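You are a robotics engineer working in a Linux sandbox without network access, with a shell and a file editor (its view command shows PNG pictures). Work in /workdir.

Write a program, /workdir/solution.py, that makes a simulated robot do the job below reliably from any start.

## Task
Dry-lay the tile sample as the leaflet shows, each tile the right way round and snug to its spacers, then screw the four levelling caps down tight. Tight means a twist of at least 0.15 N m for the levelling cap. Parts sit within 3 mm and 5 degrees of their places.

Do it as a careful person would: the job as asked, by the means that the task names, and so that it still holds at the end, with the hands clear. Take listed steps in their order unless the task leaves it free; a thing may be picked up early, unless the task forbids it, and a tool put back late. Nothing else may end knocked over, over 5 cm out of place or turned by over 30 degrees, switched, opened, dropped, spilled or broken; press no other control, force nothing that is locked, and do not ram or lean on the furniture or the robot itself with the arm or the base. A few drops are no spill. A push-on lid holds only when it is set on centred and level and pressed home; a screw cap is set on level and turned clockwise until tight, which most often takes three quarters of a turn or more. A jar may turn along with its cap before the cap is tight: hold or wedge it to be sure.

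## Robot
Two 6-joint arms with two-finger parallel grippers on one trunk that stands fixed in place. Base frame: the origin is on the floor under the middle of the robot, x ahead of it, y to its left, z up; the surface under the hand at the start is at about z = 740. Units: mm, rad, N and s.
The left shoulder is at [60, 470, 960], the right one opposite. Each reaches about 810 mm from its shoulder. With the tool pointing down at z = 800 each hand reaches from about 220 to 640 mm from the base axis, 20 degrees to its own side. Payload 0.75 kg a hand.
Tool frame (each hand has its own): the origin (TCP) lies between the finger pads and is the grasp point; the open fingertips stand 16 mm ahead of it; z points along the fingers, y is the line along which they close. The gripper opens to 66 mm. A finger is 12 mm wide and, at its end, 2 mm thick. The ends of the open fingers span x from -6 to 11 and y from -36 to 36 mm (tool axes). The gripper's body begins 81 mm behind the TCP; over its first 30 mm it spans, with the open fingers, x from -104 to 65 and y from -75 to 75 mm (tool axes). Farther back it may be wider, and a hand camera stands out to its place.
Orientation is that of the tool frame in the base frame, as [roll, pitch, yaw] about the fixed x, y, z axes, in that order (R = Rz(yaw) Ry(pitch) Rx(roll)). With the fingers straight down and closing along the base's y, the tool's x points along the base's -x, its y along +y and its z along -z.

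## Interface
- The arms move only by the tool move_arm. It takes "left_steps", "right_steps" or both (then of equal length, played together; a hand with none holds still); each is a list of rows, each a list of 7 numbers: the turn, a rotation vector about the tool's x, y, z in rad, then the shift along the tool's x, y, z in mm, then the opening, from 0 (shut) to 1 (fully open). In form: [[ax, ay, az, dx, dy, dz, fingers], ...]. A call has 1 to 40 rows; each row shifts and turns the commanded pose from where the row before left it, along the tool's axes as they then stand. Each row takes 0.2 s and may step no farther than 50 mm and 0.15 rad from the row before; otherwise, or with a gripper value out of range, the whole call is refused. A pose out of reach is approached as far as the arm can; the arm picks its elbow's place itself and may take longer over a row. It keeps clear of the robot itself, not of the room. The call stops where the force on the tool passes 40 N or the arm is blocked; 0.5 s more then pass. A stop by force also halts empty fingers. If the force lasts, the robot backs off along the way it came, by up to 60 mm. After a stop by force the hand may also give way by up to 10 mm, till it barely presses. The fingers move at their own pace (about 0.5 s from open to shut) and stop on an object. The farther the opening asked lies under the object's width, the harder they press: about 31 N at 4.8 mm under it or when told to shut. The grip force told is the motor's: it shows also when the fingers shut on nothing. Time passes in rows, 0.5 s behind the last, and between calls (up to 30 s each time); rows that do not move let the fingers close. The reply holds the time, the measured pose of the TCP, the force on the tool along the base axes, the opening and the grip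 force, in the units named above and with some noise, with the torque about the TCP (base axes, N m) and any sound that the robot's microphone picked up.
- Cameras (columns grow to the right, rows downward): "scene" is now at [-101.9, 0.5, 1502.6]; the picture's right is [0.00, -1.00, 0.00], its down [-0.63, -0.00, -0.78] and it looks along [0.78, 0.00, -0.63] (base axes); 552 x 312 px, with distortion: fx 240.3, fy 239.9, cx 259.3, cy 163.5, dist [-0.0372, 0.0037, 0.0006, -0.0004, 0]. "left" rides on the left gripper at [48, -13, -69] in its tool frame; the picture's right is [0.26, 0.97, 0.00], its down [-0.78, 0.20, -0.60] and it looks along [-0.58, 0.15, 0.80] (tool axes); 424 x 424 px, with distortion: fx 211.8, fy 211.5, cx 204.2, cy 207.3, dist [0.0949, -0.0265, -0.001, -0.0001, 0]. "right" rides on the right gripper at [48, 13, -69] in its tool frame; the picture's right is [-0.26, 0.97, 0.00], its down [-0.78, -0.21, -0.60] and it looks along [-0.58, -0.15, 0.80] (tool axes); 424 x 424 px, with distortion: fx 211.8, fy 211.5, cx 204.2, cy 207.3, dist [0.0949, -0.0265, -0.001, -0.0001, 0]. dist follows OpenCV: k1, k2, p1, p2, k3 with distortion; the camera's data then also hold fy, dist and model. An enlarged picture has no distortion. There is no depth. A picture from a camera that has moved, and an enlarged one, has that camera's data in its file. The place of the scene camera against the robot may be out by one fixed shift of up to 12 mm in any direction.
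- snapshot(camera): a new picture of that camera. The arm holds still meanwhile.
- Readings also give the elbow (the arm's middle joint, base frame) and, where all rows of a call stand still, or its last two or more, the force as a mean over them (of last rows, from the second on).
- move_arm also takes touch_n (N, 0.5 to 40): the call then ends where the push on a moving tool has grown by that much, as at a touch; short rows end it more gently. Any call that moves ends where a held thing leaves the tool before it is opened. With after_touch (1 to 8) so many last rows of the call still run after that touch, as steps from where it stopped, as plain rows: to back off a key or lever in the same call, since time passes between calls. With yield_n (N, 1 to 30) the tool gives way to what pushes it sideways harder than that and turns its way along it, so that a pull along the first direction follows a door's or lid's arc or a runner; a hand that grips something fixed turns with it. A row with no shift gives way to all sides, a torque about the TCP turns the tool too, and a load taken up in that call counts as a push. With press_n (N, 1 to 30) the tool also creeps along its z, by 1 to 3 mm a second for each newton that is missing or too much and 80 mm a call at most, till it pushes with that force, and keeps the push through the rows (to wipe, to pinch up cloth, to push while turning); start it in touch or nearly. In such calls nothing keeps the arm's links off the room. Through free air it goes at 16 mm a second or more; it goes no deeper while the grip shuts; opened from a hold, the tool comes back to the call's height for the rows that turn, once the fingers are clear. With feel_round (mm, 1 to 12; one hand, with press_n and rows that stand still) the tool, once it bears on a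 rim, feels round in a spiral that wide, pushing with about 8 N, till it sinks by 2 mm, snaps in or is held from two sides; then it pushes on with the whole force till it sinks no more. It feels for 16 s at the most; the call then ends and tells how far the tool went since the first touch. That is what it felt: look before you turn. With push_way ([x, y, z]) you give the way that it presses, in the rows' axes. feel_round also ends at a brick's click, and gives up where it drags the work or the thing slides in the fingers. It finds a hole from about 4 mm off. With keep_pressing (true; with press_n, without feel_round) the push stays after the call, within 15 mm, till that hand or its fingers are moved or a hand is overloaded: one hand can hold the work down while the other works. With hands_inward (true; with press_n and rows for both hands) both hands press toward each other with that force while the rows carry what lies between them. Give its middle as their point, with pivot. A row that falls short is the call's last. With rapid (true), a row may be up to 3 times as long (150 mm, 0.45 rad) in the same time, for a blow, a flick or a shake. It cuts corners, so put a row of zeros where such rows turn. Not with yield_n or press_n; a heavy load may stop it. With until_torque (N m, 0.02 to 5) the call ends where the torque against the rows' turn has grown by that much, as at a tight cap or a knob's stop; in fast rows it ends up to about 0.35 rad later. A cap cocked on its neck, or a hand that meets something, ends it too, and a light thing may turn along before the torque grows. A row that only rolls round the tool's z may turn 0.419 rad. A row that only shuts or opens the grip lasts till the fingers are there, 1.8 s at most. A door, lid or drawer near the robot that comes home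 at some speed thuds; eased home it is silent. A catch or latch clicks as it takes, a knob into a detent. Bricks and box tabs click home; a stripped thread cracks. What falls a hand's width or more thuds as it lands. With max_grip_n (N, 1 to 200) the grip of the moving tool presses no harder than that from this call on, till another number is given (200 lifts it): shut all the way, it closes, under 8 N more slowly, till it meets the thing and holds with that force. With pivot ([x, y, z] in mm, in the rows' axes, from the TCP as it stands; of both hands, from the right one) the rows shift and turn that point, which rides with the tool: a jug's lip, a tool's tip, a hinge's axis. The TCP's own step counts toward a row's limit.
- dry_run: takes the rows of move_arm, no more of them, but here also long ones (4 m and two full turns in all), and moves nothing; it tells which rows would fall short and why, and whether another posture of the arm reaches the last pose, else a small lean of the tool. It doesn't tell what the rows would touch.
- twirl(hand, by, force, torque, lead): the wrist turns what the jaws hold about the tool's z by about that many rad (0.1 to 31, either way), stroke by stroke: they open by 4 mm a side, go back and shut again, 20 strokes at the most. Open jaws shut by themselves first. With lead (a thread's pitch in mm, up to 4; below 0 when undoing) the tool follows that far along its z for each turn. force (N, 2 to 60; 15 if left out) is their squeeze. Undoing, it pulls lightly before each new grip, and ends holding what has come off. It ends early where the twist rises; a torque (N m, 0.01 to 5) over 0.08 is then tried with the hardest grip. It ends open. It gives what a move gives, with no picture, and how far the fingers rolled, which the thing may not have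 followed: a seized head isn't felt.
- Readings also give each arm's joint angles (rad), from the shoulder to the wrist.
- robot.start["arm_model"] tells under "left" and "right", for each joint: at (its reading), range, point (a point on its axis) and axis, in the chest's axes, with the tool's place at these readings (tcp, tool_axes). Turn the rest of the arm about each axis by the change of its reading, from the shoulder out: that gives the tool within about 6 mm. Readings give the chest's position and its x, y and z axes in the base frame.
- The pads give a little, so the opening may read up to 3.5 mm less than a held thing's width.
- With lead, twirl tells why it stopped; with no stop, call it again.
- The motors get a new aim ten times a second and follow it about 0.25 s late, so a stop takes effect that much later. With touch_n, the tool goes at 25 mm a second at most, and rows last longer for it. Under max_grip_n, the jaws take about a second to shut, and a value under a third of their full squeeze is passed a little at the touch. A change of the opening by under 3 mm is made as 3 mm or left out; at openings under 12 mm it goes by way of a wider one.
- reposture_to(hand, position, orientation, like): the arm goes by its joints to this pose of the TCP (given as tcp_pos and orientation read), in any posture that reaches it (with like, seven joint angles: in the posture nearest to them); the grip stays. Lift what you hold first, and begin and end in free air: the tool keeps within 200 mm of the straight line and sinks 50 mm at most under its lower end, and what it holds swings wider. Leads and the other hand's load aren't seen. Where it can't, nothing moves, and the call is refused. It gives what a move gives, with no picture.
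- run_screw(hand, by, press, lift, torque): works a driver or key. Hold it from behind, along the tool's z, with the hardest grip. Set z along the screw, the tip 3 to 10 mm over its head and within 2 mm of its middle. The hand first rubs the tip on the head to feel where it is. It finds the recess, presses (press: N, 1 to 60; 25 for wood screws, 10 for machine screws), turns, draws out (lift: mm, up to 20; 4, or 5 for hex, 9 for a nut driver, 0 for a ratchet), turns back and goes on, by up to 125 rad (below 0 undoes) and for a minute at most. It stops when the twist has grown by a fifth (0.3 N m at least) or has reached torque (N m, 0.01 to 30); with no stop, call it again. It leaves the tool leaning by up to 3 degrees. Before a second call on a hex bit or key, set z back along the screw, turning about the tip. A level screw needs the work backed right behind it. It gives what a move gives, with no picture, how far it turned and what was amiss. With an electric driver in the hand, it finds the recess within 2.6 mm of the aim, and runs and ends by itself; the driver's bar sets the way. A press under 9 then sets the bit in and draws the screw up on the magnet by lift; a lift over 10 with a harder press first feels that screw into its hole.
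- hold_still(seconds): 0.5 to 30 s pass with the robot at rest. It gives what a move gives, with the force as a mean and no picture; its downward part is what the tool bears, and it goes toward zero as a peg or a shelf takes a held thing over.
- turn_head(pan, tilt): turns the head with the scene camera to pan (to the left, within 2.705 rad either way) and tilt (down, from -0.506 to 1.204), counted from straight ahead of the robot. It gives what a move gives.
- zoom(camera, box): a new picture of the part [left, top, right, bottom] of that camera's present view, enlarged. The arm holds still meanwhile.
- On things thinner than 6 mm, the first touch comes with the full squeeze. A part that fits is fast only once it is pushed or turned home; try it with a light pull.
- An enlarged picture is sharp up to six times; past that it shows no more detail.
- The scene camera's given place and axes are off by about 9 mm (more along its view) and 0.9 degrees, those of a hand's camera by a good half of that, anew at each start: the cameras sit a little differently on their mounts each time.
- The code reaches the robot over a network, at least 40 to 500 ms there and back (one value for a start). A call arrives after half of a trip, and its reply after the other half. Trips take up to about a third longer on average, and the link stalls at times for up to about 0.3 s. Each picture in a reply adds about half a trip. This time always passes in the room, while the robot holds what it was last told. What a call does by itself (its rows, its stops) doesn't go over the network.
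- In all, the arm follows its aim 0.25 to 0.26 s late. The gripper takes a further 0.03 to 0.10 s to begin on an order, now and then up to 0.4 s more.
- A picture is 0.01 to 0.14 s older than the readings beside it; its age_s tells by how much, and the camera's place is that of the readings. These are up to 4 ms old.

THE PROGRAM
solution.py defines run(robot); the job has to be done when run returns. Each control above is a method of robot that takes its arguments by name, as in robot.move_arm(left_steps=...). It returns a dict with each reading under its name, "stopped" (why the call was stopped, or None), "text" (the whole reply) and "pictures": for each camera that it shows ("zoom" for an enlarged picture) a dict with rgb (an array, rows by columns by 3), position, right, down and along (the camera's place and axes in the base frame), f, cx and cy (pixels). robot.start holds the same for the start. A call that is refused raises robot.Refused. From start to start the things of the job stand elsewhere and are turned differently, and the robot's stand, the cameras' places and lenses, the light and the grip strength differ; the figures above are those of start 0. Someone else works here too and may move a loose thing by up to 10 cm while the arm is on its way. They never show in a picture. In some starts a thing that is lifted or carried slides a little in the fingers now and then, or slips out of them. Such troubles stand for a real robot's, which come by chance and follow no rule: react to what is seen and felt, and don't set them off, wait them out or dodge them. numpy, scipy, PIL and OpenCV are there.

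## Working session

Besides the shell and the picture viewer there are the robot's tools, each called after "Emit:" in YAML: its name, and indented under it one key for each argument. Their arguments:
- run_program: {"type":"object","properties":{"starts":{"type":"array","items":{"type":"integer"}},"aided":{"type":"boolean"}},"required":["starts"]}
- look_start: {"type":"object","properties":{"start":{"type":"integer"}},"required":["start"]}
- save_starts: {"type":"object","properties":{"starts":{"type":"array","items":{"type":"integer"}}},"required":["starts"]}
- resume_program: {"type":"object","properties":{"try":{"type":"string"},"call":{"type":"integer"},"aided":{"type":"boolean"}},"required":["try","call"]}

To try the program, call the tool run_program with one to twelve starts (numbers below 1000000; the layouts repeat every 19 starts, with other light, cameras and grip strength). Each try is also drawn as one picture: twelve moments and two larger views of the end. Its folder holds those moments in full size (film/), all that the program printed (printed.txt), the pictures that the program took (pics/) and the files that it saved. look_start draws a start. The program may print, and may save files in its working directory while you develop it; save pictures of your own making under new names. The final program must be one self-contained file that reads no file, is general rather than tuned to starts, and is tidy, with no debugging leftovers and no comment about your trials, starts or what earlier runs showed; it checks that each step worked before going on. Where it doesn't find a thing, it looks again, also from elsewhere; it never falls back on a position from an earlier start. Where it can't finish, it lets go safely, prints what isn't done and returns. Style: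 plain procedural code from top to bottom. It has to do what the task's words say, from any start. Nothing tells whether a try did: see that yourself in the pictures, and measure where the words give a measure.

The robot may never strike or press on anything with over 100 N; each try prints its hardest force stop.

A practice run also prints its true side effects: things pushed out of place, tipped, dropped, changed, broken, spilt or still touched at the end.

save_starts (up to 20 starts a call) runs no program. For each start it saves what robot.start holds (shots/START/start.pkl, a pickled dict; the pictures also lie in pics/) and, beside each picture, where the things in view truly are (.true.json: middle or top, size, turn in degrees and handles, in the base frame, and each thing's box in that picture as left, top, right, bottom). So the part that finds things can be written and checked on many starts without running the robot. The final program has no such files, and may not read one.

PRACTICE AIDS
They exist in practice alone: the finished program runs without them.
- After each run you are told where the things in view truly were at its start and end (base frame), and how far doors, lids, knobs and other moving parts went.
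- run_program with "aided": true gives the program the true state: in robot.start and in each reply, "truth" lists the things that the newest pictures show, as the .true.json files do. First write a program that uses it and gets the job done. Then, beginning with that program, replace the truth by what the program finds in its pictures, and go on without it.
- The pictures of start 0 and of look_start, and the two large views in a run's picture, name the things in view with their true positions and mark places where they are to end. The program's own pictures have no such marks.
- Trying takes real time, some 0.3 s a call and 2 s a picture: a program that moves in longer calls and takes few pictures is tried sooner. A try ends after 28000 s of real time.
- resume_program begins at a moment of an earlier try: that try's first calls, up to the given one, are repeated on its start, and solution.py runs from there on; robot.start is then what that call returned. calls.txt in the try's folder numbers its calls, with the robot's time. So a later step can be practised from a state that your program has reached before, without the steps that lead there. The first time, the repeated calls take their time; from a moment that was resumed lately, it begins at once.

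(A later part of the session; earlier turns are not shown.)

```bash
cd /workdir && ls -la . src dev && wc -l src/* && cat build.sh && cat dev/devhead.py && cat src/a_geom.py
```

```text
.:
total 12260
drwxr-xr-x  8 agent agent    4096 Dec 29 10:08 .
drwxr-xr-x 22 root  root     4096 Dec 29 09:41 ..
-rwxr-xr-x  1 agent agent     203 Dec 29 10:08 build.sh
drwxr-xr-x  2 agent agent    4096 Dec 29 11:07 dev
-rw-r--r--  1 agent agent   23562 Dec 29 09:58 kd.pkl
-rw-r--r--  1 agent agent    1008 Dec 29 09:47 list.py
-rw-r--r--  1 agent agent 2128770 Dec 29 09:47 m1.png
-rw-r--r--  1 agent agent 2329030 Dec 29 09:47 m2.png
drwxr-xr-x  2 agent agent    4096 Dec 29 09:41 pics
-rw-r--r--  1 agent agent    1301 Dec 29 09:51 q1.py
drwxr-xr-x 23 agent agent    4096 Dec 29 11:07 runs
drwxr-xr-x 21 agent agent    4096 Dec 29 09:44 shots
-rw-r--r--  1 agent agent   67351 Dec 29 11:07 solution.py
drwxr-xr-x  2 agent agent    4096 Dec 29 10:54 src
drwxr-xr-x  3 agent agent    4096 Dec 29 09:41 start0
-rw-r--r--  1 agent agent 2054008 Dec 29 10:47 t.png
-rw-r--r--  1 agent agent 1700488 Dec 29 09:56 t1.png
-rw-r--r--  1 agent agent 2185792 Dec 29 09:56 t2.png
-rw-r--r--  1 agent agent 2006632 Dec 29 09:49 t3.png

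dev:
total 168
drwxr-xr-x 2 agent agent 4096 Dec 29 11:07 .
drwxr-xr-x 8 agent agent 4096 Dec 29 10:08 ..
-rw-r--r-- 1 agent agent 4077 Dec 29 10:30 common.py
-rw-r--r-- 1 agent agent 1114 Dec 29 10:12 devhead.py
-rw-r--r-- 1 agent agent 1991 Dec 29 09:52 e2.py
-rw-r--r-- 1 agent agent 1239 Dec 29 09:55 e3.py
-rw-r--r-- 1 agent agent  761 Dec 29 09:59 e4.py
-rw-r--r-- 1 agent agent  864 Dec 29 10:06 e5.py
-rw-r--r-- 1 agent agent 1010 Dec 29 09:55 ex.py
-rw-r--r-- 1 agent agent  655 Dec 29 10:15 k1.py
-rw-r--r-- 1 agent agent  775 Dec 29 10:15 k2.py
-rw-r--r-- 1 agent agent 1949 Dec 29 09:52 kin.py
-rw-r--r-- 1 agent agent  406 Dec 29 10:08 m1.py
-rw-r--r-- 1 agent agent 2355 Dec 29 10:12 m2.py
-rw-r--r-- 1 agent agent 2866 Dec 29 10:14 m3.py
-rw-r--r-- 1 agent agent 4811 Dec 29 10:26 m4.py
-rw-r--r-- 1 agent agent 3053 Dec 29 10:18 m5.py
-rw-r--r-- 1 agent agent 3662 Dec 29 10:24 m6.py
-rw-r--r-- 1 agent agent 5709 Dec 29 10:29 m7.py
-rw-r--r-- 1 agent agent 5586 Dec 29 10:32 m8.py
-rw-r--r-- 1 agent agent 5910 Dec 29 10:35 m9.py
-rw-r--r-- 1 agent agent  583 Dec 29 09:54 mont.py
-rw-r--r-- 1 agent agent  756 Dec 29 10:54 n1.py
-rw-r--r-- 1 agent agent 2489 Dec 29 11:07 n2.py
-rw-r--r-- 1 agent agent 2251 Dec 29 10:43 p1.py
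-rw-r--r-- 1 agent agent 1834 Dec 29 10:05 q10.py
-rw-r--r-- 1 agent agent 1675 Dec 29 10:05 q11.py
-rw-r--r-- 1 agent agent  856 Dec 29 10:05 q12.py
-rw-r--r-- 1 agent agent 1222 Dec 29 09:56 q2.py
-rw-r--r-- 1 agent agent  488 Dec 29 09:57 q3.py
-rw-r--r-- 1 agent agent 2993 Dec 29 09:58 q4.py
-rw-r--r-- 1 agent agent 1107 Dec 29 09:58 q5.py
-rw-r--r-- 1 agent agent 1445 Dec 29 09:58 q6.py
-rw-r--r-- 1 agent agent  942 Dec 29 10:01 q7.py
-rw-r--r-- 1 agent agent 1353 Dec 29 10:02 q8.py
-rw-r--r-- 1 agent agent 1058 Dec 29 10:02 q9.py
-rw-r--r-- 1 agent agent 5687 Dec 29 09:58 vis.py

src:
total 88
drwxr-xr-x 2 agent agent  4096 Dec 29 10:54 .
drwxr-xr-x 8 agent agent  4096 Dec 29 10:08 ..
-rw-r--r-- 1 agent agent  4286 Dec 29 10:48 a_geom.py
-rw-r--r-- 1 agent agent 12904 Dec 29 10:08 b_vision.py
-rw-r--r-- 1 agent agent 14355 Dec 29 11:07 c_arm.py
-rw-r--r-- 1 agent agent 11985 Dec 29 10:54 d_look.py
-rw-r--r-- 1 agent agent 10338 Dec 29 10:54 e_plan.py
-rw-r--r-- 1 agent agent  3500 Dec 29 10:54 f_carry.py
-rw-r--r-- 1 agent agent  6380 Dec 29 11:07 g_slide.py
-rw-r--r-- 1 agent agent   215 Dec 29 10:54 z_main.py
  151 src/a_geom.py
  266 src/b_vision.py
  312 src/c_arm.py
  237 src/d_look.py
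  210 src/e_plan.py
   83 src/f_carry.py
  128 src/g_slide.py
    6 src/z_main.py
 1393 total
#!/bin/bash
# build.sh main.py : dev build
cd /workdir; cat src/[a-d]_*.py $(ls src/[e-y]_*.py 2>/dev/null) dev/devhead.py $1 > solution.py; python3 -c "import ast;ast.parse(open('solution.py').read())"

import pickle, os, time
np.set_printoptions(precision=2, suppress=True, linewidth=220)
def note(*a): print(*a)
LOG = []
def save_job(job, name):
    d = {k: v for k, v in job.items() if k not in ("robot", "arms")}
    d["arms"] = {h: {k: v for k, v in a.items() if k != "robot"} for h, a in job["arms"].items()}
    pickle.dump(d, open(name + ".pkl", "wb"))
    pickle.dump(LOG, open("log.pkl", "wb"))
    print("saved", name, "at clock", max(a["reply"]["clock"] for a in job["arms"].values()))
def load_job(robot, path):
    job = pickle.load(open(path, "rb")); job["robot"] = robot
    for a in job["arms"].values(): a["robot"] = robot
    return job
_take_reply = take_reply
def take_reply(arm, reply):
    LOG.append((arm["hand"], arm["aim"].copy(), {k: v for k, v in reply.items() if k not in ("pictures", "truth")}))
    return _take_reply(arm, reply)
def state(arm, tag=""):
    r = arm["reply"]; h = arm["hand"]; M = true_pose(arm)
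    print(tag, "t", r["clock"], "tip", apply(M, TIP), "F", np.array(r[h + "_force"]), "T", np.array(r[h + "_ft_torque"]), "w", r[h + "_grip_width"], r[h + "_finger_force"])
"""Dry-lays the tile sample and screws its four levelling caps down.

Lengths are in mm, angles in rad, poses are 4x4 matrices in the base frame.
"""
import functools
import itertools

import cv2
import numpy as np
from numpy.linalg import inv, norm
from scipy.ndimage import gaussian_filter1d
from scipy.optimize import least_squares
from scipy.spatial.transform import Rotation

DEG = np.pi / 180
QUARTER = np.pi / 2
UP = np.array([0.0, 0.0, 1.0])

# The kit.
TABLE_Z = 740.0
BOARD_HALF, BOARD_Z = 130.0, 752.0
TILE_HALF, TILE_THICK, PITCH = 29.0, 16.0, 61.0
FACE_Z = BOARD_Z + TILE_THICK
SPACER_ARM, POST_RADIUS, POST_TOP = 12.5, 4.1, 23.0
CAP_HEIGHT, CAP_RADIUS, FLANGE_RADIUS, FLANGE_HEIGHT, BORE_RADIUS = 28.0, 15.05, 18.0, 5.9, 4.42

# The robot.
SIDE = {"left": -1, "right": 1}
UPPER_ARM, FOREARM, HAND, ELBOW_SET = 305.85, 300.0, 199.8, 0.196
WRIST_REACH = 599.0
FULL_OPEN = 66.0
TIP = np.array([4.4, 0.0, 15.0])
TIP_HALF_WIDTH = 5.0


# ---------------------------------------------------------------- geometry

def rot_x(a):
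    c, s = np.cos(a), np.sin(a)
    return np.array([[1, 0, 0], [0, c, -s], [0, s, c]])


def rot_y(a):
    c, s = np.cos(a), np.sin(a)
    return np.array([[c, 0, s], [0, 1, 0], [-s, 0, c]])


def rot_z(a):
    c, s = np.cos(a), np.sin(a)
    return np.array([[c, -s, 0], [s, c, 0], [0, 0, 1]])


def rotvec(R):
    return Rotation.from_matrix(R[:3, :3]).as_rotvec()


def pose(R=np.eye(3), p=(0, 0, 0)):
    M = np.eye(4)
    M[:3, :3], M[:3, 3] = R, p
    return M


def shift(x, y, z):
    return pose(p=(x, y, z))


def flat(x, y, z, yaw=0.0):
    return pose(rot_z(yaw), (x, y, z))


def nudge(v):
    """The pose of a shift v[:3] and a rotation vector v[3:6]."""
    return pose(cv2.Rodrigues(np.array(v[3:6], float))[0], v[:3])


def difference(A, B):
    """The nudge that takes A to B, in A's axes."""
    D = inv(A) @ B
    return np.r_[D[:3, 3], rotvec(D)]


def apply(M, P):
    return np.asarray(P, float) @ M[:3, :3].T + M[:3, 3]


def wrap(a):
    return (a + np.pi) % (2 * np.pi) - np.pi


def yaw_of(M):
    return np.arctan2(M[1, 0], M[0, 0])


def tilt_of(M):
    return np.arccos(np.clip(M[2, 2], -1, 1))


def leaning(heading, lean):
    """Tool axes with the fingers down, closing level, their tips leaning towards the heading."""
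    return rot_z(heading) @ rot_y(-lean) @ np.diag([-1.0, 1.0, -1.0])


def tool_at(point, R, in_tool=TIP):
    """The tool pose with axes R that puts a point of the tool at a point of the room."""
    return pose(R, np.asarray(point, float) - R @ in_tool)


# ---------------------------------------------------------------- arm kinematics

def shoulder(hand):
    return np.array([60.0, -470.0 * SIDE[hand], 960.0])


def bearing(hand, point):
    d = np.asarray(point)[:2] - shoulder(hand)[:2]
    return np.arctan2(d[1], d[0])


def forward(hand, q):
    s = SIDE[hand]
    upper = rot_z(s * q[0]) @ rot_y(q[1] + ELBOW_SET - QUARTER)
    fore = rot_z(s * q[0]) @ rot_y(q[1] + q[2] - QUARTER)
    tool = fore @ rot_x(s * q[3]) @ rot_y(q[4]) @ rot_x(s * q[5])
    p = shoulder(hand) + UPPER_ARM * upper[:, 0] + FOREARM * fore[:, 0] + HAND * tool[:, 0]
    return pose(tool @ rot_y(QUARTER), p)


def wrist_of(M):
    return M[:3, 3] - HAND * M[:3, 2]


def joints_for(hand, M):
    s = SIDE[hand]
    w = wrist_of(M) - shoulder(hand)
    d = norm(w)
    bend = np.arccos(np.clip((d * d - UPPER_ARM ** 2 - FOREARM ** 2) / (2 * UPPER_ARM * FOREARM), -1, 1))
    rise = np.arcsin(w[2] / d) + np.arctan2(FOREARM * np.sin(bend), UPPER_ARM + FOREARM * np.cos(bend))
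    waist, lift, elbow = np.arctan2(w[1], w[0]), QUARTER - ELBOW_SET - rise, bend + ELBOW_SET
    W = (rot_z(waist) @ rot_y(lift + elbow - QUARTER)).T @ M[:3, :3] @ rot_y(-QUARTER)
    return np.array([s * waist, lift, elbow, s * np.arctan2(W[1, 0], -W[2, 0]),
                     np.arccos(np.clip(W[0, 0], -1, 1)), s * np.arctan2(W[0, 1], W[0, 2])])


def jacobian(hand, q, in_tool=TIP):
    """How a point of the tool shifts and the tool turns with each joint, in base axes."""
    M = forward(hand, q)
    columns = []
    for step in np.eye(6) * 1e-5:
        N = forward(hand, q + step)
        columns.append(np.r_[apply(N, in_tool) - apply(M, in_tool), rotvec(N[:3, :3] @ M[:3, :3].T)])
    return np.array(columns).T / 1e-5
```

```bash
cd /workdir && cat src/b_vision.py
```

```text
# ---------------------------------------------------------------- what the parts look like

COLOURS = {"teal": (62, 104, 98), "cream": (212, 188, 156), "yellow": (215, 155, 52), "red": (166, 79, 54),
           "board": (150, 158, 130), "screw": (48, 46, 42), "wood": (140, 108, 78), "side": (70, 76, 58),
           "cap": (195, 48, 42), "cap side": (115, 24, 20), "bore": (50, 12, 10)}
RINGS = ((74.0, "teal", "cream"), (78.25, "cream", "teal"), (83.25, "teal", "cream"))
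STARS = ((70.25, 18.08, "cream", "teal"), (60.2, 14.15, "yellow", "cream"))
FANS = ((13.2, "teal", "cream"), (20.28, "cream", "red"), (34.27, "red", "cream"))
DOT_RADIUS, SCREW_AT, SCREW_RADIUS = 13.17, 118.3, 3.8
HOME = {"centre": (0, 0), "edge": (PITCH, 0), "corner": (PITCH, PITCH)}


def log_colour(rgb):
    return np.log(np.asarray(rgb, np.float32) + 8)


def marks(points, tangents, left, right):
    """Rows of point, tangent and log colour step from left to right; no right means 'less red'."""
    step = log_colour(COLOURS[right]) - log_colour(COLOURS[left]) if right else np.array([-0.6, 0.3, 0.3])
    n = len(points)
    return np.c_[points, tangents, np.tile(step, (n, 1)), np.full(n, right is None)]


def line_marks(a, b, left, right, n):
    a, b = np.array(a, float), np.array(b, float)
    return marks(a + (np.arange(n)[:, None] + 0.5) / n * (b - a), np.tile((b - a) / norm(b - a), (n, 1)), left, right)


def arc_marks(centre, radius, start, end, inside, outside, n):
    a = (start + (end - start) * (np.arange(n) + 0.5) / n) * DEG
    return marks(np.array(centre) + radius * np.c_[np.cos(a), np.sin(a), 0 * a],
                 np.c_[-np.sin(a), np.cos(a), 0 * a], inside, outside)


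def moved_marks(M, E):
    return np.c_[apply(M, E[:, :3]), E[:, 3:6] @ M[:3, :3].T, E[:, 6:]]


def star_marks(origin, start, end, n):
    rows = []
    for tip, notch, inside, outside in STARS:
        a, b = (np.array([x - origin, notch * (tip - x) / (tip - notch), 0])
                for x in (max(start, notch + 1.5), min(end, tip - 5)))
        rows += [line_marks(b, a, inside, outside, n), line_marks(a * (1, -1, 1), b * (1, -1, 1), inside, outside, n)]
    return rows


def board_marks():
    rim, low = BOARD_HALF, -TILE_THICK
    quarter = np.vstack(star_marks(0, 0, 27.5, 6) + [
        arc_marks((0, 0, 0), DOT_RADIUS, 0, 90, "red", "yellow", 8),
        arc_marks((SCREW_AT, SCREW_AT, low + 0.35), SCREW_RADIUS, 0, 360, "screw", "board", 10),
        line_marks((rim, 4 - rim, low), (rim, rim - 4, low), "board", "wood", 22),
        line_marks((rim, 4 - rim, low), (rim, rim - 4, low), "board", "side", 14)])
    return np.vstack([moved_marks(flat(0, 0, 0, k * QUARTER), quarter) for k in range(4)])


# A tile's frame is at the middle of its face; x points out of the pattern, for a corner tile y as well.
MARKS = {
    "centre": board_marks(),
    "edge": np.vstack(star_marks(PITCH, 33.5, 99, 12)
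                      + [arc_marks((-PITCH, 0, 0), r, -18.5, 18.5, a, b, 20) for r, a, b in RINGS]),
    "corner": np.vstack([arc_marks((-PITCH, -PITCH, 0), r, 27, 63, a, b, 18) for r, a, b in RINGS]
                        + [arc_marks((TILE_HALF, TILE_HALF, 0), r, 188, 262, a, b, int(0.7 * r)) for r, a, b in FANS]),
}


def cap_marks(seen_from):
    """Edges of a cap, whose frame is at the middle of its top, as seen from a point given in that frame."""
    low, ledge = -CAP_HEIGHT, FLANGE_HEIGHT - CAP_HEIGHT
    side = np.arccos(min(1.0, CAP_RADIUS / max(norm(seen_from[:2]), 1e-6)))
    near = min(side / DEG, 75.0)
    rows = [arc_marks((0, 0, 0), CAP_RADIUS, -near, near, "cap", "cap side", 20),
            arc_marks((0, 0, 0), CAP_RADIUS, 105, 255, "cap", None, 20),
            arc_marks((0, 0, 0), BORE_RADIUS, 0, 360, "bore", "cap", 16),
            arc_marks((0, 0, low), FLANGE_RADIUS, -near, near, "cap", None, 24),
            arc_marks((0, 0, ledge), FLANGE_RADIUS, -near, near, "cap", "cap side", 20)]
    x, y = CAP_RADIUS * np.cos(side), CAP_RADIUS * np.sin(side)
    rows += [line_marks((x, y, -12), (x, y, -1), "cap", None, 6), line_marks((x, -y, -1), (x, -y, -12), "cap", None, 6)]
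    return moved_marks(flat(0, 0, 0, np.arctan2(seen_from[1], seen_from[0])), np.vstack(rows))


def pattern(x, y):
    """The colours of the finished sample at points counted from its middle."""
    rgb = np.empty(x.shape + (3,), np.float32)
    rgb[:] = COLOURS["cream"]
    far, near = np.maximum(abs(x), abs(y)), np.minimum(abs(x), abs(y))
    for r, inside, _ in RINGS[::-1]:
        rgb[np.hypot(x, y) < r] = COLOURS[inside]
    for r, inside, _ in FANS[::-1]:
        rgb[np.hypot(far - PITCH - TILE_HALF, near - PITCH - TILE_HALF) < r] = COLOURS[inside]
    for tip, notch, inside, _ in STARS:
        rgb[near < notch * (tip - far) / (tip - notch)] = COLOURS[inside]
    rgb[np.hypot(x, y) < DOT_RADIUS] = COLOURS["red"]
    return rgb


# ---------------------------------------------------------------- measuring in pictures

def given_camera(pic):
    u, _, v = np.linalg.svd(np.c_[pic["right"], pic["down"], pic["along"]])
    return pose(u @ v, pic["position"])


def project(pic, P):
    """Pixels of points given in the camera's frame."""
    z = np.maximum(P[..., 2], 1e-3)
    x, y = P[..., 0] / z, P[..., 1] / z
    if pic.get("dist") is not None:
        k1, k2, p1, p2, k3 = pic["dist"]
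        r2 = np.minimum(x * x + y * y, 3.0)
        g = 1 + r2 * (k1 + r2 * (k2 + r2 * k3))
        x, y = x * g + 2 * p1 * x * y + p2 * (r2 + 2 * x * x), y * g + p1 * (r2 + 2 * y * y) + 2 * p2 * x * y
    return np.stack([pic["cx"] + pic["f"] * x, pic["cy"] + pic.get("fy", pic["f"]) * y], -1)


def sample(pic, uv, border=cv2.BORDER_REPLICATE):
    uv = np.clip(uv, -1e4, 1e4).astype(np.float32)
    return cv2.remap(pic["rgb"].astype(np.float32), uv[..., 0], uv[..., 1], cv2.INTER_LINEAR, borderMode=border)


def in_sight(pic, P, uv):
    """Which points, given in the camera's frame and as pixels, are in the picture and not behind a finger."""
    rows, columns = pic["rgb"].shape[:2]
    inside = (uv > 3).all(1) & (uv < (columns - 4, rows - 4)).all(1) & (P[:, 2] > 0.55 * norm(P, axis=1))
    if "hidden" in pic:
        u, v = np.round(uv[inside]).astype(int).T
        inside[inside] = pic["hidden"][v, u] == 0
    return inside


def find_edges(pic, M, E, reach):
    """Seeks each mark of a model at pose M (camera frame) across its edge; gives hit, pixel and normal."""
    P = apply(M, E[:, :3])
    uv = project(pic, P)
    t = project(pic, P + 0.1 * E[:, 3:6] @ M[:3, :3].T) - uv
    t /= norm(t, axis=1, keepdims=True) + 1e-12
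    n = np.c_[-t[:, 1], t[:, 0]]
    s = np.arange(-2 * (int(reach) + 4), 2 * (int(reach) + 4) + 1) / 2
    across = uv[:, None] + s[None, :, None] * n[:, None]
    profile = sum(sample(pic, across + k * t[:, None]) for k in (-1, 0, 1)) / 3
    logs = log_colour(profile)
    step = np.zeros_like(logs)
    step[:, 3:-3] = logs[:, 6:] - logs[:, :-6]
    hue_only = E[:, 9] > 0
    step[hue_only] -= step[hue_only].mean(2, keepdims=True)
    size = norm(E[:, 6:9], axis=1)[:, None]
    along = (step * E[:, None, 6:9]).sum(2) / size
    slope = norm(gaussian_filter1d(profile, 1.5, axis=1, order=1), axis=2)
    ok = np.zeros(slope.shape, bool)
    ok[:, 1:-1] = (slope[:, 1:-1] > slope[:, :-2]) & (slope[:, 1:-1] >= slope[:, 2:])
    ok &= (along > np.where(hue_only, 0.7, 0.82)[:, None] * norm(step, axis=2)) & (abs(s) <= reach)
    ok &= (along > 0.25 * size) & (along < 2.2 * size)
    i = np.arange(len(E))
    j = np.where(ok, np.minimum(along / size, 0.7) - 0.3 * abs(s) / reach, -9).argmax(1).clip(1, len(s) - 2)
    before, peak, after = slope[i, j - 1], slope[i, j], slope[i, j + 1]
    found = uv + (s[j] + 0.25 * (before - after) / np.minimum(before - 2 * peak + after, -1e-6))[:, None] * n
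    return ok[i, j] & in_sight(pic, P, found), found, n


def fit_marks(pic, camera, M, E, spread, reaches=(6, 3, 2)):
    """Moves pose M, within its spread, till its marks lie on the picture's edges.

    Gives the pose, which marks were matched, and the pose's covariance.
    """
    spread = np.maximum(np.array(spread, float), 1e-6)
    seen = inv(camera) @ M
    x = np.zeros(6)

    def misses(x, points, found, n):
        return ((project(pic, apply(seen @ nudge(x * spread), points)) - found) * n).sum(1)

    for reach in reaches:
        hit, found, n = find_edges(pic, seen @ nudge(x * spread), E, reach)
        data = E[hit, :3], found[hit], n[hit]
        for scale in (reach / 2, reach / 3, reach / 5, reach / 5):
            e = misses(x, *data)
            J = np.array([misses(x + d, *data) - e for d in np.eye(6) * 1e-3]).T / 1e-3
            w = 1 / (1 + (e / scale) ** 2) / 0.7 ** 2
            H = J.T @ (J * w[:, None]) + np.eye(6)
            x = x - np.linalg.solve(H, J.T @ (w * e) + x)
    hit[hit] = abs(misses(x, *data)) < 0.8
    return M @ nudge(x * spread), hit, inv(H) * np.outer(spread, spread)


def plan_view(pic, camera, middle, half, scale):
    """The picture as seen from above on the level of 'middle'; rows run along y, columns along x."""
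    xs, ys = (middle[k] + scale * np.arange(-int(half[k] / scale), int(half[k] / scale) + 1) for k in (0, 1))
    X, Y = np.meshgrid(xs, ys)
    P = apply(inv(camera), np.dstack([X, Y, np.full(X.shape, middle[2])]))
    return xs, ys, sample(pic, project(pic, P), cv2.BORDER_CONSTANT)


def colour_features(rgb):
    logs = log_colour(rgb)
    return np.dstack([logs[..., 0] - logs[..., 1], logs[..., 1] - logs[..., 2], 0.6 * logs[..., 1]])


def peaks(score, count, gap):
    score = score.copy()
    for _ in range(count):
        i, j = np.unravel_index(score.argmax(), score.shape)
        yield i, j, score[i, j]
        score[max(0, i - gap):i + gap + 1, max(0, j - gap):j + gap + 1] = -9


def tile_candidates(pic, camera, kind, middle, half, yaws, count, scale=1.5):
    """Likely poses of a tile, by matching its pattern in a plan view."""
    xs, ys, rgb = plan_view(pic, camera, middle, np.add(half, TILE_HALF), scale)
    features = colour_features(rgb)
    lit = rgb.max(2) > 38
    if not lit.any():
        return []
    features[~lit] = features[lit].mean(0)
    features = cv2.GaussianBlur(features, (0, 0), 1.2 / scale)
    k = int(24 / scale)
    X, Y = np.meshgrid(*[scale * np.arange(-k, k + 1)] * 2)
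    scores = []
    for yaw in yaws:
        c, s = np.cos(yaw), np.sin(yaw)
        x, y = (np.clip(v, -TILE_HALF, TILE_HALF) for v in (c * X + s * Y, c * Y - s * X))
        template = cv2.GaussianBlur(colour_features(pattern(x + HOME[kind][0], y + HOME[kind][1])), (0, 0), 1.5 / scale)
        scores.append(cv2.matchTemplate(features, template, cv2.TM_CCOEFF_NORMED))
    scores = np.array(scores)
    return [flat(xs[j + k], ys[i + k], middle[2], yaws[scores[:, i, j].argmax()])
            for i, j, value in peaks(scores.max(0), count, k) if value > 0.3]


def cap_candidates(pic, camera, middle, half, count):
    """Likely poses of upright caps, by matching their outline with what is deep red in a plan view."""
    xs, ys, rgb = plan_view(pic, camera, middle, np.add(half, 70), 1.0)
    red = (colour_features(rgb)[..., 0] > 0.95).astype(np.float32)
    poses = []
    _, labels, stats, centres = cv2.connectedComponentsWithStats(red.astype(np.uint8))
    for label in 1 + np.argsort(-stats[1:, 4])[:count]:
        if stats[label, 4] < 250:
            break
        ray = np.r_[centres[label] + (xs[0], ys[0]), middle[2]] - camera[:3, 3]
        foot = np.clip(ray[:2] * CAP_HEIGHT / (ray[2] - CAP_HEIGHT), -42, 42)
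        X, Y = np.meshgrid(*[np.arange(-60.0, 61)] * 2)
        outline = np.hypot(X - foot[0], Y - foot[1]) < FLANGE_RADIUS - 1
        for t in np.linspace(0, 1, 8):
            outline |= np.hypot(X - t * foot[0], Y - t * foot[1]) < CAP_RADIUS
        score = cv2.filter2D((labels == label).astype(np.float32), -1, outline / np.float32(outline.sum()),
                             borderType=cv2.BORDER_CONSTANT)
        n = max(1, int(round(stats[label, 4] / outline.sum())))
        poses += [flat(xs[j], ys[i], middle[2]) for i, j, _ in peaks(score, n, 28)]
    return poses


def marks_of(kind, M, camera):
    return cap_marks(apply(inv(M), camera[:3, 3])) if kind == "cap" else MARKS[kind]


def fit_part(pic, camera, kind, M, spread, reach_mm=6.0):
    """Fits a tile, a cap or the board; gives the pose, the share of its visible marks matched and the covariance."""
    pixels_per_mm = pic["f"] / max(apply(inv(camera), M[:3, 3])[2], 30.0)
    reach = float(np.clip(reach_mm * pixels_per_mm, 3, 24))
    reaches = [r for r in (reach, reach / 2, reach / 4) if r > 2.5] + [2.5, 2]
    E = marks_of(kind, M, camera)
    M, hit, covariance = fit_marks(pic, camera, M, E, spread, reaches)
    P = apply(inv(camera) @ M, E[:, :3])
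    if "dump" in globals(): dump(pic, camera, M, kind, E, hit)  #DEV
    return M, hit.sum() / max(in_sight(pic, P, project(pic, P)).sum(), 0.5 * len(E)), covariance
```

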